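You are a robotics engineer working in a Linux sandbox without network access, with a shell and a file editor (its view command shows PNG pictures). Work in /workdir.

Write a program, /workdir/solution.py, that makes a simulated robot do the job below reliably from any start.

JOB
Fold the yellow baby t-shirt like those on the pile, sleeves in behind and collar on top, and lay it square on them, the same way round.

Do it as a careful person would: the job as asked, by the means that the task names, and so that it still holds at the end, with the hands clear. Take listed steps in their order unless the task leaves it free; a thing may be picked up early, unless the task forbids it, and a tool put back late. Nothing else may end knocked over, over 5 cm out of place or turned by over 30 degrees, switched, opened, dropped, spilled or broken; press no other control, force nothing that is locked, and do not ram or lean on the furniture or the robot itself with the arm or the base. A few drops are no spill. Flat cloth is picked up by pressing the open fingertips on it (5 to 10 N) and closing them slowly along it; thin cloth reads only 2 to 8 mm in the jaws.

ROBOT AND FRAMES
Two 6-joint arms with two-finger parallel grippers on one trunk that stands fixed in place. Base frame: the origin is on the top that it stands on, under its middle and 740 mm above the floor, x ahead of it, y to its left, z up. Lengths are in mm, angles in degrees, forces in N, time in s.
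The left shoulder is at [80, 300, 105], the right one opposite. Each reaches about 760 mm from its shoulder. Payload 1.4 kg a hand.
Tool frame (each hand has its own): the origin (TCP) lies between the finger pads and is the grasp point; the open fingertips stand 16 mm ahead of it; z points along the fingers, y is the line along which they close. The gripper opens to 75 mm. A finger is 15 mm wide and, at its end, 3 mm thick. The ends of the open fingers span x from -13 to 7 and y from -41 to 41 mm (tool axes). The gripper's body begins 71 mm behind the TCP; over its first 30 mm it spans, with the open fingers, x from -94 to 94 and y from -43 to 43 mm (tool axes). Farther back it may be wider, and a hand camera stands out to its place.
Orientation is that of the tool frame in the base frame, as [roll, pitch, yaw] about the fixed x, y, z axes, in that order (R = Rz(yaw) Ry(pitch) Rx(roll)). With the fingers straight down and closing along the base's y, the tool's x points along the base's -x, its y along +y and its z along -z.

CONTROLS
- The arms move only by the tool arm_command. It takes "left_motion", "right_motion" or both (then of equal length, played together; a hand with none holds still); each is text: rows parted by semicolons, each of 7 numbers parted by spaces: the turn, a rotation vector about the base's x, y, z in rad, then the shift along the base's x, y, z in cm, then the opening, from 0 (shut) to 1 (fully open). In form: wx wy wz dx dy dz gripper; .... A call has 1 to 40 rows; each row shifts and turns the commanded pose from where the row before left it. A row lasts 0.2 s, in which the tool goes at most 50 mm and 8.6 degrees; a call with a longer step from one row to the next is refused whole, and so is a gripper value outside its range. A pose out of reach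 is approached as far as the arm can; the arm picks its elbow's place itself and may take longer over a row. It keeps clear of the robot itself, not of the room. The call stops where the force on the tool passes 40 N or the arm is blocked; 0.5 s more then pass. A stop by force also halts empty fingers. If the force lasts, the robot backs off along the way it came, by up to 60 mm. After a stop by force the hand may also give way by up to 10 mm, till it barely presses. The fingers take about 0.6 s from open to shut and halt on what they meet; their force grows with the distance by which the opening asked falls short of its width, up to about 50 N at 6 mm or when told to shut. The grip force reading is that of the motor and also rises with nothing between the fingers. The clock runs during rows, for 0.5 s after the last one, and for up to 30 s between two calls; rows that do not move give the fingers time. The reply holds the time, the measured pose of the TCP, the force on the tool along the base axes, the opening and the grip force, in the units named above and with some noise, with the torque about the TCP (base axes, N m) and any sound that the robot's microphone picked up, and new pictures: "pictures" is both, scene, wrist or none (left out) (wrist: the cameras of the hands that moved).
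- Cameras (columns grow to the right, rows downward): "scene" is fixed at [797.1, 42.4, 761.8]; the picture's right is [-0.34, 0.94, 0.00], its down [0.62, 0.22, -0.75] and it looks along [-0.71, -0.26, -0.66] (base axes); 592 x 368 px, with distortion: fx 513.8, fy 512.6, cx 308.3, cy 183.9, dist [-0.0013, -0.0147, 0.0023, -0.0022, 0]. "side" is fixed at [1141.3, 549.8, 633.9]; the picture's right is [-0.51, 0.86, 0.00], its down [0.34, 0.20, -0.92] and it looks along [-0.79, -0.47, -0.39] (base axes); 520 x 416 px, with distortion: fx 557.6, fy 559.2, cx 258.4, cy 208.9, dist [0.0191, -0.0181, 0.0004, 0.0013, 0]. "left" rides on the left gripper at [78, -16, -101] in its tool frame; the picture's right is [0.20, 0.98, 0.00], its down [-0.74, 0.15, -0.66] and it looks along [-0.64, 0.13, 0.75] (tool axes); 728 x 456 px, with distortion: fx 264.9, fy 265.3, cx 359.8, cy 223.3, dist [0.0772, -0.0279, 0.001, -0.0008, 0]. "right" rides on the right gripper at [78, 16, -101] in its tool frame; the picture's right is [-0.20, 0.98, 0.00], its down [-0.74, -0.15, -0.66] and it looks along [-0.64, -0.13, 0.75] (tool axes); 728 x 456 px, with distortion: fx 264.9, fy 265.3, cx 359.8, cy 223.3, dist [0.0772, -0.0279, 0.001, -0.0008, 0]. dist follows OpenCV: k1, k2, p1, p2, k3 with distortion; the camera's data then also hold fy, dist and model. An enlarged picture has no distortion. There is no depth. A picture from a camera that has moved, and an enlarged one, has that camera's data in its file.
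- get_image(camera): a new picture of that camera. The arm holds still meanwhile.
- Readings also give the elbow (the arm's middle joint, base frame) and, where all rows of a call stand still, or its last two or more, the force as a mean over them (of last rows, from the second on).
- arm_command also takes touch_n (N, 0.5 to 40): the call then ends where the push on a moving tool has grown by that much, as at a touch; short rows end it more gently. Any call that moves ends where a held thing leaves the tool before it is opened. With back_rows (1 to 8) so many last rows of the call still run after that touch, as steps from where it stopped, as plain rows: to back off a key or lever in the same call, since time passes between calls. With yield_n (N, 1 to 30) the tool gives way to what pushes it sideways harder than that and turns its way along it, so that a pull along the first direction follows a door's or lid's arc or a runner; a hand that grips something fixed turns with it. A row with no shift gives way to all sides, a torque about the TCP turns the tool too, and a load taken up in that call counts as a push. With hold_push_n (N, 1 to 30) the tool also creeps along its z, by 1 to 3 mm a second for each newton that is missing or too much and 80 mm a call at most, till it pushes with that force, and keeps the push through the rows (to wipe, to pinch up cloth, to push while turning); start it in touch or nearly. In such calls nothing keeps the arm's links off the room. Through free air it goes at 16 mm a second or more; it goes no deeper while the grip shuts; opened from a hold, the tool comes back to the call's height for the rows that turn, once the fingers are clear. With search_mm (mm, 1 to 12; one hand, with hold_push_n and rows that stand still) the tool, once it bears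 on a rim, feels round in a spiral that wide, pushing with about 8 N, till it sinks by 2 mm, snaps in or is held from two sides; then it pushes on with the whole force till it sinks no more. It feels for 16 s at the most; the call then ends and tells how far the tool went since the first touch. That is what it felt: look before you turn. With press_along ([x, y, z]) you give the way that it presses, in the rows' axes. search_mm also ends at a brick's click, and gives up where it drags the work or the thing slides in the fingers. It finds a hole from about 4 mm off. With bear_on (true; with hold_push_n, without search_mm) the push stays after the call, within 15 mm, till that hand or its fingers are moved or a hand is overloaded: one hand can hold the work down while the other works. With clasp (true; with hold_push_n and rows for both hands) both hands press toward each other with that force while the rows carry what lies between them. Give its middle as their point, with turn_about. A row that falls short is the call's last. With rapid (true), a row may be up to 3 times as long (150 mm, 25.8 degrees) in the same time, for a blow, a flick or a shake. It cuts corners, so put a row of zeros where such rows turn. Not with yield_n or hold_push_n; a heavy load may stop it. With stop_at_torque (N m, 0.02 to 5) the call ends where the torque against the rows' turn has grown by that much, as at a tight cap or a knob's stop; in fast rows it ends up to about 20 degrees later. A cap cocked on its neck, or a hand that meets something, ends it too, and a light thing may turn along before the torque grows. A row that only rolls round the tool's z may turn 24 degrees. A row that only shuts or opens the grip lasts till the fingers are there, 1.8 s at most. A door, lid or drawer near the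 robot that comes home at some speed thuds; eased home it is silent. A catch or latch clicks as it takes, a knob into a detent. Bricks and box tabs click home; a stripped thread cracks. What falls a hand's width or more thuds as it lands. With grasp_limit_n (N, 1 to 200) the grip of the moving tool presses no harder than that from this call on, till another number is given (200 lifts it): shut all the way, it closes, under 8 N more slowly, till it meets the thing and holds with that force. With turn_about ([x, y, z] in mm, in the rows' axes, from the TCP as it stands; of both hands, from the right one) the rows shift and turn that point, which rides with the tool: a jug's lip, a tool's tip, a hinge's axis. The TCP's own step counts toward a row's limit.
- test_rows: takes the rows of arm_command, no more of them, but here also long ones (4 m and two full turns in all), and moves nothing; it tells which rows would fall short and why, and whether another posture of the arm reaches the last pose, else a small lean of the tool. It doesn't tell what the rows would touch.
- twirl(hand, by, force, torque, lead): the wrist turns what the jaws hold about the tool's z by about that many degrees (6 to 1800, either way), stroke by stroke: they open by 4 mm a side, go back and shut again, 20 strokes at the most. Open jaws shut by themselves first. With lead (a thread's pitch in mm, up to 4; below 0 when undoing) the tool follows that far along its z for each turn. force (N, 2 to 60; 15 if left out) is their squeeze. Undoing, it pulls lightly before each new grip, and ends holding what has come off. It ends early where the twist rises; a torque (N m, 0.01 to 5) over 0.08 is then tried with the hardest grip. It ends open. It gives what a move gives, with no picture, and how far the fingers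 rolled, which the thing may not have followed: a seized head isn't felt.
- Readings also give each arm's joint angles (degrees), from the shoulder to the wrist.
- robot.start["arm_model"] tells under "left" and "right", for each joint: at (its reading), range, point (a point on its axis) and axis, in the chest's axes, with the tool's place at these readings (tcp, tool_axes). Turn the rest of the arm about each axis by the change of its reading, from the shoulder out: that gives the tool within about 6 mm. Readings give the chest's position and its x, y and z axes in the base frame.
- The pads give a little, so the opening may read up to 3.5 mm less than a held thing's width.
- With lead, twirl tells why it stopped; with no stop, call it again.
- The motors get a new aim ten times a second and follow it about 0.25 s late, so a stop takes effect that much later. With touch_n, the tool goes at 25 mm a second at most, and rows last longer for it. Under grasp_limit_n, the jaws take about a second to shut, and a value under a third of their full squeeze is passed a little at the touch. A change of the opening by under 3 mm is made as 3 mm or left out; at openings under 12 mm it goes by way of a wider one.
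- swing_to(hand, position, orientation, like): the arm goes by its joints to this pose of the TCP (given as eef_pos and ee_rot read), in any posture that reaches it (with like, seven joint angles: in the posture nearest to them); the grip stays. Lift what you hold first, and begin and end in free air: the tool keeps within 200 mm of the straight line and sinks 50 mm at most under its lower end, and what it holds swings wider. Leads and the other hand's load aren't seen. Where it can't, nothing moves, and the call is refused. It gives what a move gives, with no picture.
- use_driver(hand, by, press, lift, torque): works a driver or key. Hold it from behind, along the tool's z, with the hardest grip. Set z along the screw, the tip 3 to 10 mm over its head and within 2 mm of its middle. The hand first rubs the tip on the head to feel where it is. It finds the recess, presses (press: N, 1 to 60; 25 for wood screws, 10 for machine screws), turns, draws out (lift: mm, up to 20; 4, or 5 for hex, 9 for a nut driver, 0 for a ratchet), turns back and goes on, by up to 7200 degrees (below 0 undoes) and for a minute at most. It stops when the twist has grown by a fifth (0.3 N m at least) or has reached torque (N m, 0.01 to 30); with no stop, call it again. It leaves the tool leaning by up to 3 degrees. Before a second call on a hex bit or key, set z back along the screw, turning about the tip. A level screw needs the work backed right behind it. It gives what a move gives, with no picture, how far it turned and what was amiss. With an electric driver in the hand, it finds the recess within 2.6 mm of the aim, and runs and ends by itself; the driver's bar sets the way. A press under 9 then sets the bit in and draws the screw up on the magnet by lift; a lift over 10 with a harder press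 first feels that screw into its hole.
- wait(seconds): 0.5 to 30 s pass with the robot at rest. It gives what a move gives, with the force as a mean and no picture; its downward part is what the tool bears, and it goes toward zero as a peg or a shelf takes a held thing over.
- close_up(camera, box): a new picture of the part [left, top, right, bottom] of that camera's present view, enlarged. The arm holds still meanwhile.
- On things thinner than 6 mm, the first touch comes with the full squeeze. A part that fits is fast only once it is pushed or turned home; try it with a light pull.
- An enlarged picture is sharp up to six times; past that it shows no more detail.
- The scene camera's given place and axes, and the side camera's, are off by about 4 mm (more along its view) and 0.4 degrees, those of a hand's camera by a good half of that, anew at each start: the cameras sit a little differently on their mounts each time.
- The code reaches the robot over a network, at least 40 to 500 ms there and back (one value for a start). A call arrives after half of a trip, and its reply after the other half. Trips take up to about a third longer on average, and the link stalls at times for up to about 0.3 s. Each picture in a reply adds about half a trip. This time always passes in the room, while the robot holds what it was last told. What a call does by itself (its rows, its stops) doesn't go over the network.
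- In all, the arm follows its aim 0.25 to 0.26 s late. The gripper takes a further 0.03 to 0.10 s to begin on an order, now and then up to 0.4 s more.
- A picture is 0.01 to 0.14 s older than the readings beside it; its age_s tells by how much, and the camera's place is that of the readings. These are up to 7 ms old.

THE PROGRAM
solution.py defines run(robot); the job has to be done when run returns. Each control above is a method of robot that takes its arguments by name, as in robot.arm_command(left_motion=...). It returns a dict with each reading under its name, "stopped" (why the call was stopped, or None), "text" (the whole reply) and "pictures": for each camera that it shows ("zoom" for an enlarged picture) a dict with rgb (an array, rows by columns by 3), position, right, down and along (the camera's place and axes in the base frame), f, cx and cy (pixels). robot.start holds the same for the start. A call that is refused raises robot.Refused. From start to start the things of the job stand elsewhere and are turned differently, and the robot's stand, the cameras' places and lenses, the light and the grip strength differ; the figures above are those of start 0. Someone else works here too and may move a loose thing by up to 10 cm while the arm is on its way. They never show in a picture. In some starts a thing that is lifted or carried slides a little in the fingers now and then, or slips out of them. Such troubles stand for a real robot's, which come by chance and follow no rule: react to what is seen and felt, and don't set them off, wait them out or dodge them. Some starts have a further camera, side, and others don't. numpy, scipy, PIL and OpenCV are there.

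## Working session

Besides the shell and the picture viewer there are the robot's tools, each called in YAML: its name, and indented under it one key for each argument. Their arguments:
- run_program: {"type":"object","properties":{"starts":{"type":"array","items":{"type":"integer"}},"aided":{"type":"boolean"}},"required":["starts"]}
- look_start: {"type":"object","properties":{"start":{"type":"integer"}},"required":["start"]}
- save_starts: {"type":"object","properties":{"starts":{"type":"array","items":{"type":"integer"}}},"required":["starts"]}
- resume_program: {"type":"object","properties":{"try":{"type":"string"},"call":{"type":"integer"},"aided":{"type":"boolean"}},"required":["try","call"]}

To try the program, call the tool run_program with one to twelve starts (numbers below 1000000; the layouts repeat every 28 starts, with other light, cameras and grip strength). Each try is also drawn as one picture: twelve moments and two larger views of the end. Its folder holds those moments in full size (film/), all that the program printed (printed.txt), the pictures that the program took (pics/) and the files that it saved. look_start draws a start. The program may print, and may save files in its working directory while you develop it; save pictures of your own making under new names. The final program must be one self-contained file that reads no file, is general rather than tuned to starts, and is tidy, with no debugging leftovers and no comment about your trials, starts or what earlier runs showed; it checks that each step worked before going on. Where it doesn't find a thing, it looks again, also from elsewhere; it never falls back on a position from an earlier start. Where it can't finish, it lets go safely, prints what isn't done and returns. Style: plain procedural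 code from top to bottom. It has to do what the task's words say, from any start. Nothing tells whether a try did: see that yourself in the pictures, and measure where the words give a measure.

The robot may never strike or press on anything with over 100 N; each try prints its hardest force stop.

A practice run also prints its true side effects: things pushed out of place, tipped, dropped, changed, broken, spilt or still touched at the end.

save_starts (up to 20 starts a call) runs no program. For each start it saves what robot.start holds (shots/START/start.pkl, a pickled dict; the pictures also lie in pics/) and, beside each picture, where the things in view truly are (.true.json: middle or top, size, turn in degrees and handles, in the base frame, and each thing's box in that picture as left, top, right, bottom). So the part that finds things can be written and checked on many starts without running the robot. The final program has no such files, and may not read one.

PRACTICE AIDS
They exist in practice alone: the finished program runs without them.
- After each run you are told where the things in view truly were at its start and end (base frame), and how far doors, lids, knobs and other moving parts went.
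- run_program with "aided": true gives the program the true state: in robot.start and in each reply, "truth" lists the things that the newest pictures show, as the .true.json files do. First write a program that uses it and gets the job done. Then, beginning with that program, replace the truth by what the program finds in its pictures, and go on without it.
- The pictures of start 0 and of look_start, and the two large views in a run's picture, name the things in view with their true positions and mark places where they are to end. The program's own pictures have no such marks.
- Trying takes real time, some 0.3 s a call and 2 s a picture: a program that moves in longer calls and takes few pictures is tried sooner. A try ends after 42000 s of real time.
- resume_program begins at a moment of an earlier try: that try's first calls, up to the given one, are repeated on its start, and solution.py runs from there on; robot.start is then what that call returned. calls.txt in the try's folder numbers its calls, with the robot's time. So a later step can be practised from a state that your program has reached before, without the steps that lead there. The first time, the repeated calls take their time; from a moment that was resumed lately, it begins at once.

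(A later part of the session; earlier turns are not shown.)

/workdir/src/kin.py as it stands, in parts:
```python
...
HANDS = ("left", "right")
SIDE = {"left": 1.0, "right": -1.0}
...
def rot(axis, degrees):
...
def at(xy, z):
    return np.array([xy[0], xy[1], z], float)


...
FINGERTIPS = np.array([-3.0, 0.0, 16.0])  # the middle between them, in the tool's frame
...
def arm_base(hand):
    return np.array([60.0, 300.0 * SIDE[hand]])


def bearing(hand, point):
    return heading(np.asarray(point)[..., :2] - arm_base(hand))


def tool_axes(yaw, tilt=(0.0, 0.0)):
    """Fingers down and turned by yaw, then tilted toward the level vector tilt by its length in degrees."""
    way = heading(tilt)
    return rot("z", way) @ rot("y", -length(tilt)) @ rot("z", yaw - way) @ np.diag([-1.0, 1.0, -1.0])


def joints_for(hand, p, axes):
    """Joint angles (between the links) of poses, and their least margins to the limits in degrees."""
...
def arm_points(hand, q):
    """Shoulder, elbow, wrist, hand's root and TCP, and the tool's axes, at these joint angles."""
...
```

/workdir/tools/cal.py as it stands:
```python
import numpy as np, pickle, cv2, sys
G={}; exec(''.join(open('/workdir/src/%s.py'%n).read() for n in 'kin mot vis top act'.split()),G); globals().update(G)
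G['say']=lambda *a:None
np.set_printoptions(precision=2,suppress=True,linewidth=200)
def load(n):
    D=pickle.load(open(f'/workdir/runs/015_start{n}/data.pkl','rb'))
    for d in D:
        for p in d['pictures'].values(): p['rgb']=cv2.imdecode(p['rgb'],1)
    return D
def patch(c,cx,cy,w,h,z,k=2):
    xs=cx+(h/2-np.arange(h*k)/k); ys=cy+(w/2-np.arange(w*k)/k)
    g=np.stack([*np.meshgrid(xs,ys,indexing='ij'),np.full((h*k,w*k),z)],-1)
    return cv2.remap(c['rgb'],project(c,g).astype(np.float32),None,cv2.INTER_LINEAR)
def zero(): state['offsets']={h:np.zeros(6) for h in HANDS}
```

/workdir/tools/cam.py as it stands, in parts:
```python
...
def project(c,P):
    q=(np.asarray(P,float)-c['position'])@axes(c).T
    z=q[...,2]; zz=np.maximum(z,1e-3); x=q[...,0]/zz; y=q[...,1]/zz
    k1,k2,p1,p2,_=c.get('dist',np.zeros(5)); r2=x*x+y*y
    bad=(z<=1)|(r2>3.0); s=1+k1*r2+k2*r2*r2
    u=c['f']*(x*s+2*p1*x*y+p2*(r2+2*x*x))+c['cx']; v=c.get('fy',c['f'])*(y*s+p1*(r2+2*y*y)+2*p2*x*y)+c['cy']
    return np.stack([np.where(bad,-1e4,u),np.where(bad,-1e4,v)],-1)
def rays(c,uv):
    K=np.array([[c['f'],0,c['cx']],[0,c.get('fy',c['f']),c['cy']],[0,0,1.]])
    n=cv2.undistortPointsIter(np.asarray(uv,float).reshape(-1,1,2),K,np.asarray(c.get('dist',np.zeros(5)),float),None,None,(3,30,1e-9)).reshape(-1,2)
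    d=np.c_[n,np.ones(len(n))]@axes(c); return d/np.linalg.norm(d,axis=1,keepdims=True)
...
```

```bash
cd /workdir; cat > /tmp/a3.py <<'EOF'
exec(open('/workdir/tools/cal.py').read())
from scipy.optimize import least_squares
O=pickle.load(open('/tmp/obs.pkl','rb')); zero()
def sag(hand,q):
    P,A=arm_points(hand,q); d=rot('z',q[0])[:,0]; r=(P-P[0])@d
    m=np.array([0,1.3,0.8,0.7,0.25])
    return np.array([(m*(r-r[k]))[k+1:].sum() for k in range(3)])*9.81e-3
def cam_for(hand,o,x):
    q=o['q']; dq=x[:6].copy(); dq[1:4]+=x[12:15]*sag(hand,q)
    (P0,A0),(P1,A1)=arm_points(hand,q),arm_points(hand,q+dq)
    c=o['cam']; pos=A0.T@(c['position']-P0[-1])+x[9:12]
    L=c['lens'].copy(); L[0,0]*=1+x[15]/100; L[1,1]*=1+x[15]/100
    return dict(c,lens=L,position=P1[-1]+A1@pos,axes=c['axes']@A0@Rotation.from_rotvec(np.radians(x[6:9])).as_matrix().T@A1.T)
def hp(p,x):
    p=p.copy(); s=np.sign(p[:,1]); p[:,0]=60+x[16]+(p[:,0]-60)*(1+x[18]/100); p[:,1]=s*300+(p[:,1]-s*300)*(1+x[19]/100); p[:,2]+=x[17]; return p
def res(x,hand,obs,prior):
    r=[]
    for o in obs:
        if o['holes']:
            c=cam_for(hand,o,x); r.append((project(c,hp(np.array([h[0] for h in o['holes']]),x))-np.array([h[1] for h in o['holes']])).ravel())
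    return np.r_[np.concatenate(r)/0.5,x/prior]
e=1e-4
priors={'6':[3]*6+[e]*14,'6+mount':[3]*6+[.3]*3+[3]*3+[e]*8,'+plate':[3]*6+[.3]*3+[3]*3+[e]*4+[10,10,3,3],'+sag':[3]*6+[.3]*3+[3]*3+[.2]*3+[e]+[10,10,3,3],'+f':[3]*6+[.3]*3+[3]*3+[.2]*3+[1]+[10,10,3,3]}
if __name__=='__main__':
 for name,pr in priors.items():
  print(name)
  for n,d in O.items():
    for h in HANDS:
        x0=np.zeros(20); x0[:6]=d['off'][h]
        f=least_squares(res,x0,args=(h,d['obs'][h],np.array(pr)),loss='soft_l1',x_scale=np.array(pr))
        r=f.fun[:-20]*.5
        print(n,h[0],'rms %.2f med %.2f'%(np.sqrt((r**2).mean()),np.median(abs(r))),f.x[np.array(pr)>e], d['off'][h] if name=='6' else '')
EOF
time python3 /tmp/a3.py
```

```text
6
0 l rms 3.82 med 1.60 [-0.79  1.11 -2.22 -0.07 -0.59  1.57] [ 0.43 -1.94  2.31 -2.42 -0.63  2.49]
0 r rms 8.83 med 3.42 [-1.62 -1.56  2.43  2.1  -1.31  0.79] [ 1.3   3.78 -4.5   4.7  -0.35  2.73]
2 l rms 3.71 med 2.11 [-0.26  2.08 -3.08  2.07 -1.67 -1.75] [ 1.02 -0.76  0.9  -0.94 -2.1  -1.32]
2 r rms 2.67 med 1.34 [ 0.15  1.99 -2.76  2.16  1.4   1.78] [-0.57 -0.21  0.25 -0.27  2.5   1.58]
5 l rms 3.64 med 1.75 [-0.25  1.44 -1.58 -1.02 -0.61  2.72] [ 0.43 -2.43  2.89 -3.02  0.44  3.2 ]
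5 r rms 2.37 med 1.01 [-0.35  1.46 -1.51  0.58  1.2  -2.67] [ 0.22 -0.86  1.03 -1.07  0.56 -2.56]
6 l rms 3.56 med 2.08 [-1.1   1.85 -2.82  1.56  1.86 -0.29] [-0.14 -1.13  1.35 -1.41  2.11  0.31]
6 r rms 5.08 med 1.37 [ 0.47  1.14 -1.13 -0.16 -0.9  -4.5 ] [ 1.04 -1.59  1.89 -1.98 -0.97 -4.53]
7 l rms 4.20 med 2.19 [-1.02  0.36 -1.17  0.56 -0.11 -3.91] [ 0.49 -1.04  1.24 -1.3  -0.51 -4.42]
7 r rms 2.39 med 0.94 [-0.08  1.01 -1.37  2.31 -1.09 -5.06] [ 0.63  1.64 -1.95  2.04 -1.38 -4.92]
9 l rms 2.61 med 1.15 [-1.1  -0.   -0.53 -1.15  0.68 -1.33] [-0.   -1.34  1.6  -1.67  0.22 -0.41]
9 r rms 6.52 med 1.91 [ 1.64  1.54 -2.27 -0.62 -0.66  1.02] [ 0.64 -3.5   4.17 -4.35 -0.33  0.95]
11 l rms 5.44 med 2.16 [ 0.69  0.15  1.93  0.83 -0.18 -0.48] [ 0.72  2.66 -3.17  3.31  0.02 -0.63]
11 r rms 4.22 med 1.67 [ 0.29  1.47 -0.72  1.9  -0.99  0.21] [ 0.51  1.61 -1.91  2.   -0.2   0.6 ]
14 l rms 4.39 med 1.34 [-1.63  1.75 -4.31 -0.14  0.7  -0.55] [-0.57 -4.13  4.91 -5.13  1.02 -0.11]
14 r rms 5.13 med 2.85 [ 2.21  4.64 -5.89  0.51  0.43  5.84] [-0.04 -4.56  5.42 -5.67 -0.01  5.66]
6+mount
0 l rms 3.52 med 0.88 [-0.75  0.95 -1.02 -1.26 -0.98  1.95 -0.08 -0.26 -0.03  1.92  3.78 -3.89] 
0 r rms 8.55 med 2.52 [ 2.05  0.71  0.53  2.56 -3.57  3.95 -0.47  0.84 -0.04  0.24 14.01 -3.36] 
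2 l rms 1.59 med 0.53 [ 0.12  0.44  0.1  -0.99 -2.   -1.81 -0.32 -0.45  0.02  7.61 -1.58 -9.88] 
2 r rms 1.83 med 0.49 [-0.23  0.95  0.1   0.03  1.49  1.89  0.12 -0.32 -0.01  0.24  1.61 -5.12] 
5 l rms 2.97 med 1.09 [ 0.8   1.33 -1.09 -0.91 -1.72  2.63 -1.    0.59  0.09 -6.57 -4.63 -0.06] 
5 r rms 1.00 med 0.57 [-0.31  1.03 -0.34 -0.45  0.85 -2.65  0.07 -0.16 -0.04 -0.98  0.11 -4.09] 
6 l rms 1.96 med 0.71 [-0.92  0.78 -0.41 -0.98  1.62  0.   -0.15 -0.25 -0.04  7.04  1.57 -9.59] 
6 r rms 3.55 med 1.22 [ 0.12  1.73 -1.22 -1.    0.13 -4.8   0.48  0.54 -0.01  6.01 -0.58 -8.3 ] 
7 l rms 2.66 med 0.56 [-0.56 -0.02  0.57 -1.52 -0.18 -4.96 -0.15 -0.25  0.01  2.44 -6.64 -8.51] 
7 r rms 1.87 med 0.69 [-0.09  0.64 -0.58  1.33 -1.12 -5.09 -0.24  0.3   0.02  2.15 -1.5  -6.43] 
9 l rms 1.41 med 0.48 [-0.75  0.5  -0.39 -1.13  0.03 -0.74 -0.28 -0.11 -0.03 -3.45  1.89 -1.04] 
9 r rms 6.00 med 1.09 [ 1.7   1.44 -1.55 -2.16 -0.48  0.95  0.52 -0.76 -0.01 11.4   2.61 -2.94] 
11 l rms 5.49 med 1.44 [ 0.61 -0.21  1.81  1.04  0.76 -1.12  0.64 -0.25  0.03  0.87 -2.76 -0.05] 
11 r rms 3.82 med 1.07 [-0.11  0.32  1.15  0.81 -1.3   0.27 -0.48 -0.25 -0.   -0.98 -0.52 -3.32] 
14 l rms 1.37 med 0.74 [-1.49  2.36 -1.73 -2.76  0.32  0.13  1.18 -1.09 -0.06  1.78 17.44 -9.19] 
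14 r rms 3.39 med 1.45 [  1.65   3.09  -2.12  -2.84   1.06   5.39   0.07  -0.69   0.09   5.29  -3.63 -10.54] 
+plate
0 l rms 0.72 med 0.40 [-0.11  0.65  0.89 -3.17 -0.64  2.21  0.19 -0.13 -0.03 -0.47  3.49 -2.07  7.4  -6.89  0.7   0.37] 
0 r rms 0.72 med 0.47 [  0.42   1.08  -1.93   6.94  -0.42   1.18   0.16  -0.33  -0.02   0.17   1.54  -2.02 -20.75  12.13   1.1   -0.81] 
2 l rms 1.24 med 0.54 [ 0.36  0.62  0.27 -1.28 -1.92 -1.68 -0.21 -0.37  0.01  6.35 -1.55 -8.42  2.99 -2.18  0.7   0.18] 
2 r rms 1.62 med 0.42 [-0.26  0.68  0.18  0.05  1.59  1.92  0.22 -0.54 -0.01  2.03  2.16 -5.76 -1.07  1.63  0.96 -0.62] 
5 l rms 0.68 med 0.38 [ 0.26  1.43  0.65 -3.04 -0.39  2.88 -0.    0.26  0.03 -5.97  0.27  1.97  5.9  -7.27  2.15 -0.11] 
5 r rms 0.73 med 0.45 [-0.31  1.19  0.21 -1.07  0.72 -2.7  -0.06 -0.05 -0.02 -2.08 -0.56 -3.9   1.03 -3.19  1.11  0.59] 
6 l rms 0.75 med 0.51 [-0.59  0.89  0.22 -1.73  1.8   0.1   0.08  0.04 -0.04  4.18  1.84 -8.71  4.55 -3.4   0.72  0.52] 
6 r rms 1.73 med 0.58 [-0.07  1.92  0.58 -3.12 -0.39 -5.06 -0.04  0.7   0.03  3.92 -2.56 -8.39  5.31 -7.9   1.62  1.  ] 
7 l rms 1.26 med 0.31 [-0.74  0.57 -0.24 -1.27  0.34 -4.78  0.21 -0.2   0.03  1.75 -3.94 -4.24  5.98 -0.84  0.16  0.15] 
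7 r rms 0.95 med 0.58 [ 0.12  0.88 -0.1   1.04 -0.79 -5.17 -0.24  0.41  0.03  1.72 -2.96 -8.58 -5.39 -3.15  0.32  0.59] 
9 l rms 0.69 med 0.24 [-0.27  0.33  0.43 -1.96  0.08 -0.61 -0.25  0.03 -0.   -4.56  0.46 -0.09  4.3  -3.42  0.47  0.28] 
9 r rms 0.60 med 0.25 [ 0.26  1.49  0.29 -4.35 -0.48  0.53 -0.06 -0.09  0.01  5.69  0.16 -4.54 14.14 -5.68  1.29 -0.19] 
11 l rms 0.77 med 0.42 [ -0.33   0.73   0.8    2.16  -0.08  -1.32   0.26  -0.22   0.01   0.67  -1.41  -3.55 -14.28   0.8    1.41  -0.02] 
11 r rms 0.85 med 0.43 [  0.34   0.76   0.62   1.47  -0.43   0.42   0.04  -0.3   -0.     0.35   0.05  -5.91 -10.24   0.51   1.31  -0.18] 
14 l rms 0.22 med 0.12 [-0.41  0.47 -1.16 -2.99  0.43 -0.22 -0.11 -0.1  -0.02 -1.31  1.05 -5.82 11.87  2.7   1.68  0.66] 
14 r rms 0.80 med 0.42 [-0.32  1.54 -0.38 -4.59  0.43  5.1  -0.15 -0.37  0.    3.89  1.94 -6.94 20.09 -2.17  1.08 -0.34] 
+sag
0 l rms 0.63 med 0.46 [-0.04  0.67 -0.43 -2.5  -0.72  2.28  0.17 -0.09 -0.03 -0.46  3.65 -2.02 -0.    0.14 -0.04  7.74 -4.27  0.8   0.34] 
0 r rms 0.46 med 0.25 [  0.76   1.65   0.48   3.74  -0.77   1.57   0.02  -0.46  -0.01   2.33   1.91  -1.58  -0.01   0.02   1.54 -20.95  -3.54   2.06   0.55] 
2 l rms 0.97 med 0.40 [ 0.35  0.05 -1.47 -0.61 -1.75 -1.56 -0.13 -0.28 -0.02  5.98 -0.   -6.7   0.06  0.24  0.56  3.72 -1.17  0.23  0.06] 
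2 r rms 1.14 med 0.33 [-0.26  0.22 -2.93  1.31  1.47  1.57  0.03 -0.28  0.05  0.12 -1.56 -3.3   0.1   0.4   0.77 -0.51  2.67  0.79 -0.22] 
5 l rms 0.58 med 0.40 [ 0.4   0.93 -0.62 -2.13 -0.61  3.11 -0.08  0.56  0.02 -7.03  0.97  1.18  0.04  0.14 -0.15  6.27 -3.21  1.63 -0.26] 
5 r rms 0.72 med 0.47 [-0.36  1.15 -0.58 -0.66  0.75 -2.75 -0.07 -0.04 -0.02 -2.02 -0.76 -3.91  0.    0.09 -0.03  1.21 -1.5   1.03  0.52] 
6 l rms 0.74 med 0.52 [-0.6   0.97 -0.07 -1.68  1.81  0.1   0.08  0.   -0.04  4.4   1.93 -8.38 -0.    0.04  0.1   4.58 -3.64  0.8   0.58] 
6 r rms 1.51 med 0.45 [ -0.3    2.18   3.06  -3.94   0.01  -5.01   0.18   0.52  -0.01   4.84  -0.14 -10.73  -0.07  -0.33  -0.83   4.85  -7.34   1.49   0.38] 
7 l rms 0.50 med 0.32 [-0.   -0.9  -3.17 -0.12  0.06 -4.67  0.01  0.19  0.04 -1.21 -4.42 -3.35  0.07  0.52  1.    6.83  2.31 -0.65 -0.46] 
7 r rms 0.89 med 0.44 [  0.1    1.11  -0.4    1.5   -0.65  -5.11  -0.17   0.46   0.02   1.74  -2.11 -10.18  -0.04  -0.02  -0.51  -6.21   0.16   0.67   0.38] 
9 l rms 0.68 med 0.26 [-0.29  0.23 -0.21 -1.72  0.14 -0.56 -0.22  0.   -0.01 -4.43  1.08  0.77  0.01  0.08  0.17  4.53 -3.18  0.45  0.2 ] 
9 r rms 0.51 med 0.27 [ 0.23  1.14 -0.38 -4.25 -0.56  0.46 -0.14  0.09  0.03  4.24 -0.7  -4.03  0.04  0.16  0.08 14.61 -6.26  1.18  0.01] 
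11 l rms 0.59 med 0.31 [ -0.2    0.52   0.06   2.28  -0.13  -1.19   0.24  -0.19   0.01   0.3   -0.72  -2.25   0.03   0.13   0.47 -14.01  -0.33   1.28   0.15] 
11 r rms 0.62 med 0.37 [ 0.2   1.   -0.75  1.67 -0.33  0.29  0.14 -0.23  0.   -0.22 -0.14 -4.16  0.    0.22  0.6  -9.86 -1.56  1.4   0.16] 
14 l rms 0.15 med 0.10 [-0.36 -0.18 -2.48 -1.7   0.56 -0.21 -0.17  0.06 -0.03 -2.35  1.54 -4.72  0.05  0.04  0.1  12.9   8.69  0.93  0.24] 
14 r rms 0.70 med 0.40 [-0.14  1.1  -3.68 -3.54  0.26  5.18 -0.28 -0.14  0.02  2.09  0.7  -7.29  0.04  0.56 -0.54 19.52  2.06  0.91 -0.5 ] 
+f
0 l rms 0.63 med 0.47 [-0.02  0.68 -0.43 -2.53 -0.7   2.25  0.17 -0.12 -0.03 -1.07  3.53 -1.27 -0.01  0.15 -0.08 -0.39  7.85 -4.13  0.75  0.33] 
0 r rms 0.45 med 0.24 [  0.79   1.54   0.39   3.81  -0.79   1.59   0.02  -0.47  -0.01   2.96   2.09  -2.19   0.     0.03   1.52   0.35 -20.97  -3.32   2.02   0.58] 
2 l rms 0.97 med 0.37 [ 0.33  0.06 -1.47 -0.61 -1.74 -1.56 -0.12 -0.29 -0.02  6.52 -0.01 -7.19  0.06  0.24  0.58  0.22  3.64 -1.16  0.23  0.09] 
2 r rms 1.15 med 0.31 [-0.39  0.21 -3.82  1.86  1.48  1.57  0.02 -0.26  0.05 -2.73 -1.64 -0.37  0.08  0.48  0.49 -1.42  0.17  5.48  0.51 -0.29] 
5 l rms 0.55 med 0.34 [ 0.4   0.8  -0.58 -2.16 -0.55  3.11 -0.03  0.56  0.01 -8.26  1.2   2.1   0.04  0.15 -0.28 -0.69  6.75 -2.36  1.33 -0.18] 
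5 r rms 0.72 med 0.46 [-0.36  1.15 -0.57 -0.68  0.74 -2.74 -0.07 -0.05 -0.02 -2.23 -0.79 -3.66 -0.    0.09 -0.05 -0.14  1.28 -1.43  1.01  0.54] 
6 l rms 0.75 med 0.49 [-0.59  0.97 -0.07 -1.69  1.82  0.09  0.07 -0.03 -0.04  3.85  1.86 -7.65 -0.01  0.04  0.05 -0.34  4.68 -3.46  0.79  0.57] 
6 r rms 1.48 med 0.47 [-0.33  2.03  3.2  -4.09 -0.06 -5.    0.17  0.48 -0.01  3.28 -0.31 -9.04 -0.06 -0.32 -0.84 -0.82  5.33 -7.15  1.4   0.59] 
7 l rms 0.37 med 0.26 [-0.01 -0.48 -5.55  0.82  0.02 -4.53  0.22  0.34  0.03 -5.06 -2.87 -0.15  0.02  0.8   0.31 -2.6   8.03  7.75 -0.73 -0.73] 
7 r rms 0.90 med 0.45 [ 0.09  1.11 -0.35  1.47 -0.65 -5.11 -0.17  0.44  0.02  1.5  -2.18 -9.77 -0.04 -0.02 -0.52 -0.16 -6.15  0.09  0.67  0.36] 
9 l rms 0.66 med 0.28 [-0.31  0.26 -0.13 -1.77  0.13 -0.54 -0.22  0.01 -0.01 -3.72  1.04  0.05  0.01  0.07  0.22  0.37  4.53 -3.59  0.43  0.2 ] 
9 r rms 0.51 med 0.26 [ 0.23  1.14 -0.32 -4.27 -0.56  0.46 -0.15  0.08  0.03  4.14 -0.72 -3.91  0.04  0.15  0.08 -0.05 14.61 -6.37  1.18  0.02] 
11 l rms 0.58 med 0.29 [ -0.16   0.58   0.07   2.21  -0.15  -1.18   0.22  -0.19   0.01  -0.66  -0.7   -1.14   0.02   0.14   0.47  -0.46 -13.85  -0.75   1.28   0.14] 
11 r rms 0.62 med 0.31 [ 0.16  1.04 -0.76  1.62 -0.32  0.3   0.15 -0.26 -0.   -1.26 -0.09 -2.85 -0.    0.23  0.57 -0.56 -9.66 -1.7   1.32  0.17] 
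14 l rms 0.15 med 0.11 [-0.32 -0.22 -2.21 -1.94  0.56 -0.15 -0.15  0.06 -0.02 -2.78  1.48 -3.96  0.05  0.04  0.1  -0.25 13.21  7.32  0.9   0.24] 
14 r rms 0.70 med 0.40 [-0.14  1.1  -3.59 -3.55  0.26  5.17 -0.29 -0.14  0.02  1.78  0.62 -6.94  0.04  0.55 -0.52 -0.15 19.5   1.96  0.93 -0.5 ] 
real	1m11.956s
user	1m11.589s
sys	0m0.424s
```

```bash
cd /workdir; cat > /tmp/a4.py <<'EOF'
exec(open('/workdir/tools/cal.py').read())
from scipy.optimize import least_squares
O=pickle.load(open('/tmp/obs.pkl','rb')); zero()
def sag(hand,q):
    P,A=arm_points(hand,q); d=rot('z',q[0])[:,0]; r=(P-P[0])@d
    m=np.array([0,1.3,0.8,0.7,0.25])
    return np.array([(m*(r-r[k]))[k+1:].sum() for k in range(3)])*9.81e-3
for n,d in O.items():
    for h in HANDS:
        prev=None
        for o in d['obs'][h]:
            o['sag']=sag(h,o['q']); o['dir']=np.zeros(6) if prev is None else np.sign(o['q']-prev); prev=o['q']
            P0,A0=arm_points(h,o['q']); o['pos']=A0.T@(o['cam']['position']-P0[-1]); o['ax']=o['cam']['axes']@A0
            if o['holes']: o['P']=np.array([x[0] for x in o['holes']]); o['U']=np.array([x[1] for x in o['holes']])
NAMES=dict(q=6,mr=3,mp=3,sag=3,t=3,sc=2,bl=6,tilt=2,f=1)
def cam_for(hand,o,X):
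    dq=X['q']+X['bl']*o['dir']; dq[1:4]+=X['sag']*o['sag']
    P1,A1=arm_points(hand,o['q']+dq); c=o['cam']
    T=rot('x',X['tilt'][0])@rot('y',X['tilt'][1]); b=at(arm_base(hand),0)
    L=c['lens'].copy(); L[0,0]*=1+X['f'][0]/100; L[1,1]*=1+X['f'][0]/100
    return dict(c,lens=L,position=b+T@(P1[-1]+A1@(o['pos']+X['mp'])-b)+X['t'],axes=o['ax']@Rotation.from_rotvec(np.radians(X['mr'])).as_matrix().T@A1.T@T.T)
def hp(p,X):
    p=p.copy(); s=np.sign(p[:,1]); p[:,0]=60+(p[:,0]-60)*(1+X['sc'][0]/100); p[:,1]=s*300+(p[:,1]-s*300)*(1+X['sc'][1]/100); return p
def unpack(x,pr):
    X={k:np.zeros(n) for k,n in NAMES.items()}; i=0
    for k in pr: X[k]=x[i:i+NAMES[k]]*pr[k]; i+=NAMES[k]
    return X
def res(x,hand,obs,pr):
    X=unpack(x,pr)
    return np.r_[np.concatenate([(project(cam_for(hand,o,X),hp(o['P'],X))-o['U']).ravel() for o in obs if o['holes']])/0.5,x]
base=dict(q=np.array([1,2,2,4,2,4.]),mr=.3,mp=3.)
priors={'t':dict(base,t=15.),'tool':dict(base,mp=20.),'t+bl':dict(base,t=15.,bl=0.2),'t+tilt':dict(base,t=15.,tilt=1.),'t+sag':dict(base,t=15.,sag=.3)}
if __name__=='__main__':
 for name,pr in priors.items():
  print(name); tot=0
  for n,d in O.items():
    for h in HANDS:
        N=sum(NAMES[k] for k in pr)
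        f=least_squares(res,np.zeros(N),args=(h,d['obs'][h],pr))
        r=f.fun[:-N]*.5; tot+=f.cost
        if name!='tool': print(n,h[0],'rms %.2f'%(np.sqrt((r**2).mean())),*[unpack(f.x,pr)[k].round(2 if k not in('mp','t') else 0) for k in pr])
  print('total',tot)
EOF
time python3 /tmp/a4.py
```

```text
t
0 l rms 0.73 [-0.1   0.7   0.78 -3.06 -0.68  2.27] [ 0.16 -0.14 -0.05] [-1.  3. -2.] [-7. -0.  7.]
0 r rms 0.57 [ 0.25  0.96  0.28  4.33 -0.32  1.79] [-0.1   0.15 -0.03] [ 1.  1. -7.] [20. -3. -4.]
2 l rms 0.60 [ 0.63  1.03  0.07 -1.39 -2.36 -1.66] [-0.1  -0.11 -0.04] [ 6.  1. -8.] [-4.  4.  4.]
2 r rms 0.70 [-0.54  1.32  0.34 -0.52  2.27  1.76] [ 0.03 -0.13  0.06] [ 1. -2. -7.] [ 1. -5.  1.]
5 l rms 0.73 [ 0.24  1.23  0.74 -3.01 -0.31  2.91] [-0.03  0.16  0.05] [-6.  0.  2.] [-6. -0.  6.]
5 r rms 0.71 [-0.17  1.05  0.2  -1.    0.58 -2.68] [-0.05 -0.19 -0.02] [-1.  0. -4.] [-1.  1.  3.]
6 l rms 0.74 [-0.7   0.77  0.16 -1.57  1.94  0.07] [ 0.02 -0.11 -0.04] [ 5.  1. -8.] [-4. -1.  3.]
6 r rms 0.73 [ 0.16  1.19  0.88 -2.93 -1.08 -5.01] [ 0.09  0.22 -0.03] [ 4.  1. -8.] [-5.  5.  5.]
7 l rms 0.29 [ 0.23  0.55  0.23 -1.78 -0.73 -4.79] [ 0.14 -0.    0.04] [ 2. -4. -6.] [-6.  5.  3.]
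7 r rms 0.59 [ 0.41  0.6   0.01  1.22 -1.17 -5.11] [-0.09  0.15  0.  ] [ 2. -1. -8.] [6. 3. 2.]
9 l rms 0.60 [-0.02  0.55  0.14 -1.92 -0.17 -0.55] [-0.21  0.06 -0.02] [-4.  1.  2.] [-6.  3.  4.]
9 r rms 0.54 [ 0.13  1.58  0.7  -4.78 -0.34  0.46] [-0.12  0.02  0.03] [ 5. -1. -5.] [-14.  -1.   8.]
11 l rms 0.58 [-0.1   0.92  0.67  2.14 -0.39 -1.36] [ 0.25 -0.02  0.01] [ 0. -1. -4.] [14.  2. -0.]
11 r rms 0.69 [ 0.08  0.97  0.49  1.46 -0.1   0.41] [ 0.07 -0.02  0.01] [-1. -1. -6.] [10. -2. -0.]
14 l rms 0.39 [-0.23  0.46 -1.23 -3.04  0.34 -0.14] [-0.09 -0.13 -0.04] [-0.  2. -3.] [-14.   2.  -2.]
14 r rms 0.68 [-0.54  2.09 -0.78 -4.64  1.04  4.97] [-0.13 -0.43  0.07] [ 5. -1. -4.] [-21.  -5.   4.]
total 1534.2677274169282
tool
total 34465.67279261076
t+bl
0 l rms 0.52 [-0.15  0.75  0.78 -2.93 -0.63  2.12] [ 0.09 -0.55 -0.03] [0. 3. 1.] [-7. -0.  8.] [-0.09 -0.08 -0.02 -0.04 -0.04 -0.18]
0 r rms 0.37 [ 0.46  1.04  1.55  2.94 -0.47  2.1 ] [-0.2   0.02 -0.03] [ 0.  2. -6.] [21. -4.  3.] [-0.1   0.26  0.18 -0.03  0.06  0.2 ]
2 l rms 0.49 [ 0.62  1.03  0.17 -1.41 -2.38 -1.76] [-0.16 -0.24 -0.03] [ 6.  0. -7.] [-3.  4.  4.] [-0.03 -0.06  0.    0.03 -0.08 -0.05]
2 r rms 0.42 [-0.35  1.31 -0.08  0.03  1.95  2.  ] [ 0.05 -0.45  0.02] [ 1. -0. -4.] [ 1. -4.  1.] [-0.2  -0.05 -0.07 -0.09 -0.04 -0.05]
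5 l rms 0.35 [-0.17  0.54  0.37 -2.46  0.34  2.77] [0.43 0.06 0.05] [-5. -1.  4.] [-7. -1.  5.] [ 0.02  0.21  0.01 -0.17 -0.35 -0.14]
5 r rms 0.40 [-0.16  1.02  0.07 -0.62  0.52 -2.61] [ 0.04 -0.57 -0.04] [-1.  1. -0.] [-0.  1.  3.] [-0.14 -0.05 -0.02 -0.08 -0.05 -0.14]
6 l rms 0.46 [-0.74  0.82  0.12 -1.38  1.99 -0.04] [-0.01 -0.58 -0.03] [ 6.  0. -5.] [-3. -1.  4.] [-0.09 -0.09  0.   -0.06 -0.04 -0.22]
6 r rms 0.58 [ 0.27  1.26  0.66 -2.61 -1.24 -4.87] [ 0.09 -0.32 -0.04] [ 6.  2. -4.] [-5.  5.  6.] [-0.03 -0.04  0.   -0.07 -0.11 -0.18]
7 l rms 0.17 [ 0.15  0.46  0.36 -1.8  -0.67 -4.78] [ 0.23 -0.1   0.03] [ 3. -3. -5.] [-6.  5.  4.] [ 0.05  0.06  0.04  0.   -0.08 -0.14]
7 r rms 0.37 [ 0.42  0.6  -0.12  1.5  -1.22 -5.02] [-0.   -0.15 -0.02] [ 2.  0. -6.] [7. 4. 2.] [-0.12 -0.08 -0.04 -0.07 -0.05 -0.06]
9 l rms 0.39 [-0.07  0.61 -0.06 -1.63 -0.17 -0.65] [-0.19 -0.26 -0.03] [-3.  2.  5.] [-6.  4.  4.] [-0.08 -0.05 -0.03 -0.05 -0.11 -0.04]
9 r rms 0.41 [ 0.09  1.41  1.13 -5.07 -0.22  0.62] [0.01 0.04 0.03] [ 5. -0. -4.] [-14.  -2.   9.] [ 0.03  0.   -0.    0.11 -0.1  -0.03]
11 l rms 0.41 [-0.04  0.83  0.56  2.42 -0.36 -1.32] [ 0.26 -0.23  0.02] [-0. -1. -1.] [14.  2. -0.] [-0.1  -0.03  0.01 -0.07 -0.05 -0.08]
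11 r rms 0.44 [ 0.12  0.98  0.42  1.71 -0.16  0.51] [ 0.09 -0.37  0.  ] [-0. -0. -3.] [10. -2.  0.] [-0.13 -0.06 -0.04 -0.06 -0.06 -0.1 ]
14 l rms 0.13 [-0.58 -0.27 -0.51 -3.4   0.7  -0.28] [-0.    0.03 -0.01] [-0.  1. -2.] [-15.   2.  -1.] [-0.12  0.25  0.    0.01 -0.17 -0.17]
14 r rms 0.57 [-0.7   2.01 -1.15 -4.32  1.3   5.15] [ 0.04 -0.61  0.06] [ 7. -0.  0.] [-22.  -8.   3.] [-0.03 -0.05  0.05 -0.05 -0.11 -0.16]
total 743.2011760732192
t+tilt
0 l rms 0.69 [-0.02  0.24  0.81 -3.02 -0.86  2.26] [ 0.11 -0.07 -0.04] [-1.  3. -2.] [-7.  0.  7.] [ 0.42 -0.38]
0 r rms 0.51 [ 0.24  0.88  0.02  4.59 -0.24  1.72] [-0.05  0.17 -0.03] [ 1.  1. -7.] [21. -3. -4.] [-0.15 -1.07]
2 l rms 0.54 [ 0.7   0.71  0.07 -1.37 -2.54 -1.65] [-0.16 -0.01 -0.03] [ 6.  0. -8.] [-4.  4.  5.] [ 0.36 -0.68]
2 r rms 0.60 [-0.62  0.73  0.34 -0.48  2.51  1.77] [ 0.11 -0.01  0.05] [ 2. -1. -7.] [ 1. -5.  2.] [-0.57 -0.92]
5 l rms 0.62 [ 0.27  1.11  0.74 -3.01 -0.42  2.91] [-0.05  0.2   0.05] [-6.  0.  2.] [-6. -0.  7.] [ 0.18 -1.5 ]
5 r rms 0.66 [-0.22  0.78  0.2  -0.97  0.71 -2.69] [-0.01 -0.14 -0.02] [-1.  0. -4.] [-0.  1.  3.] [-0.28 -0.93]
6 l rms 0.71 [-0.65  0.47  0.18 -1.56  1.81  0.06] [-0.02 -0.06 -0.04] [ 5.  1. -8.] [-4. -1.  3.] [ 0.29 -0.64]
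6 r rms 0.67 [ 0.2   1.43  0.76 -2.89 -1.08 -5.  ] [ 0.11  0.22 -0.03] [ 4.  1. -8.] [-5.  5.  5.] [ 0.09 -1.48]
7 l rms 0.27 [ 0.24  0.48  0.25 -1.79 -0.77 -4.77] [0.13 0.02 0.04] [ 2. -4. -6.] [-6.  5.  3.] [ 0.1  -0.43]
7 r rms 0.57 [ 0.37  0.32  0.03  1.23 -1.05 -5.12] [-0.06  0.2   0.  ] [ 2. -1. -8.] [7. 3. 3.] [-0.28 -0.34]
9 l rms 0.54 [ 0.07  0.04  0.19 -1.89 -0.38 -0.54] [-0.28  0.14 -0.01] [-4.  1.  2.] [-6.  3.  5.] [ 0.46 -0.16]
9 r rms 0.46 [ 0.1   1.45  0.8  -4.85 -0.24  0.43] [-0.12  0.05  0.03] [ 5. -1. -4.] [-14.  -1.   9.] [-0.18 -1.21]
11 l rms 0.50 [-0.05  0.68  0.67  2.14 -0.55 -1.33] [0.2  0.07 0.01] [-0. -1. -4.] [14.  2.  1.] [ 0.32 -0.99]
11 r rms 0.60 [0.01 0.47 0.51 1.49 0.12 0.41] [0.14 0.08 0.  ] [-1. -0. -6.] [10. -3.  1.] [-0.53 -0.84]
14 l rms 0.26 [-0.48  1.14 -2.58 -1.92  0.65 -0.37] [-0.06 -0.29 -0.05] [-0.  2. -4.] [-13.   1.  -9.] [-0.48 -0.98]
14 r rms 0.56 [-0.7   1.52 -0.51 -4.85  1.38  4.89] [-0.12 -0.36  0.07] [ 6. -1. -3.] [-21.  -7.   6.] [-0.6 -0.9]
total 1262.6258217290276
t+sag
0 l rms 0.63 [-0.03  0.53 -0.63 -2.32 -0.69  2.32] [ 0.14 -0.09 -0.05] [-1.  3. -2.] [-8. -0.  4.] [ 0.01  0.17 -0.03]
0 r rms 0.45 [ 0.4   1.35  0.07  3.5  -0.48  1.79] [-0.11  0.03 -0.02] [ 1.  1. -5.] [21. -3.  2.] [-0.03  0.21  0.57]
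2 l rms 0.56 [ 0.66  0.96 -0.8  -0.95 -2.36 -1.63] [-0.11 -0.09 -0.03] [ 6.  1. -8.] [-4.  4.  2.] [ 0.    0.1  -0.02]
2 r rms 0.61 [-0.62  1.01 -1.41  0.52  2.23  1.59] [ 0.05 -0.09  0.07] [ 1. -2. -6.] [ 0. -4. -2.] [0.03 0.19 0.01]
5 l rms 0.57 [ 0.35  0.62 -0.79 -2.15 -0.36  3.18] [-0.07  0.33  0.03] [-7.  1.  2.] [-7. -1.  3.] [0.05 0.21 0.15]
5 r rms 0.65 [-0.21  0.75 -0.78 -0.53  0.53 -2.77] [-0.03 -0.15 -0.02] [-2. -0. -3.] [-1.  2.  1.] [0.02 0.14 0.16]
6 l rms 0.71 [-0.7   0.64 -0.41 -1.39  2.01  0.12] [ 0.   -0.13 -0.04] [ 5.  1. -8.] [-4. -2.  3.] [0.01 0.09 0.21]
6 r rms 0.62 [ 0.18  0.54  1.24 -3.24 -1.26 -5.14] [ 0.05  0.28 -0.02] [ 3.  0. -7.] [-6.  6.  8.] [0.07 0.03 0.52]
7 l rms 0.22 [ 0.23  0.23 -0.66 -1.45 -0.58 -4.75] [0.08 0.04 0.05] [ 1. -4. -5.] [-6.  4.  2.] [0.02 0.15 0.38]
7 r rms 0.58 [ 0.42  0.55 -0.34  1.31 -1.21 -5.13] [-0.08  0.13 -0.  ] [ 2. -1. -8.] [6. 4. 2.] [0.01 0.06 0.14]
9 l rms 0.57 [-0.04  0.67 -0.09 -1.99 -0.11 -0.55] [-0.2  -0.03 -0.02] [-4.  1.  3.] [-7.  3.  5.] [-0.    0.04  0.2 ]
9 r rms 0.50 [ 0.15  1.13 -0.57 -4.37 -0.45  0.46] [-0.18  0.15  0.04] [ 4. -1. -5.] [-15.  -1.   6.] [ 0.03  0.24 -0.22]
11 l rms 0.53 [-0.09  0.68  0.3   2.21 -0.31 -1.28] [ 0.24 -0.03  0.02] [-0. -1. -3.] [14.  1.  0.] [0.02 0.08 0.28]
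11 r rms 0.61 [ 0.11  0.97 -0.48  1.68 -0.21  0.34] [ 0.12 -0.1   0.01] [-1. -0. -5.] [ 9. -1.  0.] [0.   0.16 0.37]
14 l rms 0.17 [-0.35 -0.51 -2.56 -1.24  0.65 -0.2 ] [-0.19  0.14 -0.03] [-3.  2. -4.] [-13.  -0. -11.] [ 0.07 -0.02  0.18]
14 r rms 0.63 [-0.45  1.94 -3.35 -4.09  0.91  5.07] [-0.23 -0.37  0.08] [ 5. -1. -4.] [-22.  -6.   1.] [ 0.    0.47 -0.46]
total 1253.9695044188795
real	0m13.005s
user	0m12.712s
sys	0m0.452s
```

```bash
cd /workdir; cat > /tmp/a5.py <<'EOF'
__name__='x'
exec(open('/tmp/a4.py').read())
for n,d in O.items():
    for h in HANDS:
        for o in d['obs'][h]:
            if o['holes']: o['P'][:,2]=2.0
def fit(h,obs,pr,mean={}):
    N=sum(NAMES[k] for k in pr)
    def U(x):
        X=unpack(x,pr)
        for k,v in mean.items(): X[k]=X[k]+v
        return X
    def res(x):
        X=U(x); return np.r_[np.concatenate([(project(cam_for(h,o,X),hp(o['P'],X))-o['U']).ravel() for o in obs if o['holes']])/0.7,x]
    f=least_squares(res,np.zeros(N)); return U(f.x),np.sqrt((f.fun[:-N]**2).mean())*.7
def tips(h,X):
    out=[]
    for p in ([200,0],[350,0],[450,-100],[250,-200],[280,170]):
        p=np.array(p,float); 
        q=joints_for(h,at(p,16),tool_axes(bearing(h,p)))[0]; dq=X['q'].copy(); dq[1:4]+=X['sag']*sag(h,q)
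        P,A=arm_points(h,q+dq); out.append(P[-1]+A@FINGERTIPS+X['t'])
    return np.array(out)
def ground(h,o,X):
    c=cam_for(h,o,X); u=project(o['cam'],np.array([[200,0,0],[350,0,0],[450,-100,0],[250,-200,0.]])); r=rays(c,u); return c['position']-r*(c['position'][2]/r[:,2:])
b=dict(q=np.array([.5,1,1,4,2,4.]),mr=.3,mp=3.,t=np.array([15,5,5.]))
rich=dict(b,bl=.05,sag=np.array([.02,.08,.15])); mean=dict(bl=-0.07,sag=np.array([.02,.13,.2]))
import collections; acc=collections.defaultdict(list)
for n,d in O.items():
    for h in HANDS:
        obs=d['obs'][h]; S=[o for o in obs if o['i']==15][0]
        R,r0=fit(h,obs,rich,mean)
        print(n,h[0],'%.2f'%r0,*[R[k].round(2 if k not in('mp','t') else 0) for k in rich])
        for name,sub,pr,m in (('simple',obs,b,{}),('simple both',[o for o in obs if o['i']<15],b,{}),('sag',obs,b,dict(sag=mean['sag'])),('sag both',[o for o in obs if o['i']<15],b,dict(sag=mean['sag'])),('sagbl both',[o for o in obs if o['i']<15],b,mean)):
            X,r=fit(h,sub,pr,m); f=np.array([1,SIDE[h],1]); acc[name].append(np.r_[(tips(h,X)-tips(h,R))*f,(ground(h,S,X)-ground(h,S,R))*f])
for k,v in acc.items():
    v=np.array(v); print(k,'tips mean',v[:,:5].mean((0,1)),'sd',v[:,:5].std((0,1)),'max',abs(v[:,:5]).max((0,1)),'ground',v[:,5:].mean((0,1))[:2],v[:,5:].std((0,1))[:2],abs(v[:,5:]).max((0,1))[:2])
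EOF
time python3 /tmp/a5.py
```

```text
0 l 0.39 [-0.04  0.28 -0.53 -2.24 -0.6   2.2 ] [ 0.09 -0.4  -0.04] [-0.  3.  0.] [-7. -1.  1.] [-0.07 -0.11 -0.04 -0.02 -0.04 -0.13] [ 0.03  0.17 -0.01]
0 r 0.45 [ 0.35  1.    0.32  3.88 -0.34  1.82] [-0.13 -0.02 -0.01] [ 2.  1. -5.] [21. -4. -3.] [-0.05 -0.05  0.   -0.07 -0.09 -0.04] [0.   0.1  0.24]
2 l 0.42 [ 0.66  0.67 -0.75 -0.97 -2.34 -1.71] [-0.2  -0.18 -0.03] [ 6.  0. -7.] [-4.  3. -0.] [-0.02 -0.09 -0.02  0.04 -0.07 -0.06] [0.03 0.13 0.12]
2 r 0.37 [-0.41  1.06 -0.97  0.3   1.91  1.89] [ 0.04 -0.41  0.03] [ 1. -1. -4.] [ 0. -3. -3.] [-0.13 -0.06 -0.08 -0.05 -0.05 -0.07] [0.02 0.14 0.15]
5 l 0.39 [ 0.09  0.4  -0.4  -2.27 -0.06  2.99] [0.08 0.05 0.04] [-6. -0.  4.] [-7. -1.  1.] [-0.05 -0.01 -0.02 -0.07 -0.13 -0.14] [0.05 0.15 0.14]
5 r 0.36 [-0.21  0.67 -0.65 -0.34  0.5  -2.67] [ 0.03 -0.46 -0.04] [-1.  1. -1.] [-0.  2. -1.] [-0.11 -0.07 -0.02 -0.05 -0.07 -0.12] [0.02 0.11 0.11]
6 l 0.44 [-0.69  0.41 -0.38 -1.21  2.06 -0.01] [-0.05 -0.46 -0.02] [ 5.  0. -5.] [-4. -2. -0.] [-0.08 -0.12 -0.02 -0.02 -0.05 -0.16] [0.03 0.09 0.18]
6 r 0.50 [ 0.2   0.65  0.69 -2.64 -1.28 -5.01] [ 0.1  -0.08 -0.03] [ 4.  1. -5.] [-5.  6.  3.] [-0.04 -0.11 -0.01 -0.04 -0.09 -0.1 ] [0.06 0.04 0.23]
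7 l 0.17 [ 0.21  0.17 -0.81 -1.07 -0.64 -4.68] [ 0.19 -0.18  0.03] [ 2. -3. -3.] [-5.  4. -1.] [-0.07 -0.06 -0.03 -0.06 -0.06 -0.06] [0.03 0.14 0.17]
7 r 0.37 [ 0.39  0.4  -0.32  1.55 -1.24 -5.06] [ 0.   -0.12 -0.02] [ 2.  0. -6.] [ 7.  4. -1.] [-0.1  -0.09 -0.04 -0.06 -0.07 -0.07] [0.02 0.04 0.11]
9 l 0.38 [-0.08  0.37 -0.26 -1.65 -0.05 -0.64] [-0.21 -0.24 -0.03] [-4.  2.  5.] [-6.  3.  2.] [-0.07 -0.07 -0.03 -0.03 -0.09 -0.05] [0.02 0.05 0.2 ]
9 r 0.36 [ 0.13  0.78 -0.15 -4.09 -0.49  0.52] [-0.02  0.06  0.02] [ 4. -0. -3.] [-14.  -0.   3.] [-0.01 -0.08  0.01  0.02 -0.1  -0.08] [0.06 0.13 0.11]
11 l 0.36 [-0.06  0.52  0.32  2.37 -0.31 -1.31] [ 0.19 -0.16  0.02] [-0. -1. -1.] [14.  1. -3.] [-0.08 -0.07 -0.01 -0.01 -0.06 -0.06] [0.03 0.08 0.29]
11 r 0.40 [ 0.1   0.77 -0.15  1.75 -0.26  0.46] [ 0.11 -0.32  0.  ] [-1. -0. -3.] [10. -1. -3.] [-0.11 -0.07 -0.04 -0.02 -0.06 -0.07] [0.01 0.12 0.27]
14 l 0.23 [-0.24 -0.55 -0.64 -3.57  0.6   0.02] [-0.1  -0.02  0.01] [-1. -0. -1.] [-15.   1.  -1.] [-0.09 -0.02 -0.04 -0.02 -0.07 -0.09] [0.05 0.1  0.13]
14 r 0.55 [-0.48  1.59 -1.87 -4.09  0.95  5.17] [ 0.02 -0.5   0.05] [ 6.  0. -0.] [-22.  -6.  -0.] [-0.04 -0.06  0.04 -0.02 -0.11 -0.12] [0.04 0.15 0.22]
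simple tips mean [-0.    0.08 -1.53] sd [0.6  0.67 0.67] max [1.6  2.13 3.2 ] ground [ 0.04 -1.16] [1.45 0.94] [4.5  2.73]
simple both tips mean [ 0.13  0.65 -0.37] sd [0.87 0.87 1.41] max [2.38 2.26 3.83] ground [-0.84 -0.45] [1.73 0.84] [5.2  2.27]
sag tips mean [ 0.28 -0.52 -0.49] sd [0.5  0.68 0.51] max [1.95 1.95 1.35] ground [-0.76 -0.82] [1.32 0.96] [3.97 2.46]
sag both tips mean [0.46 0.1  0.58] sd [0.68 0.92 1.37] max [2.75 2.78 4.67] ground [-1.08  0.07] [1.36 0.68] [5.52 1.75]
sagbl both tips mean [0.17 0.32 2.35] sd [0.82 0.74 2.01] max [3.29 2.27 7.21] ground [0.8  0.98] [1.48 1.13] [4.2  4.05]
real	0m12.945s
user	0m12.832s
sys	0m0.280s
```

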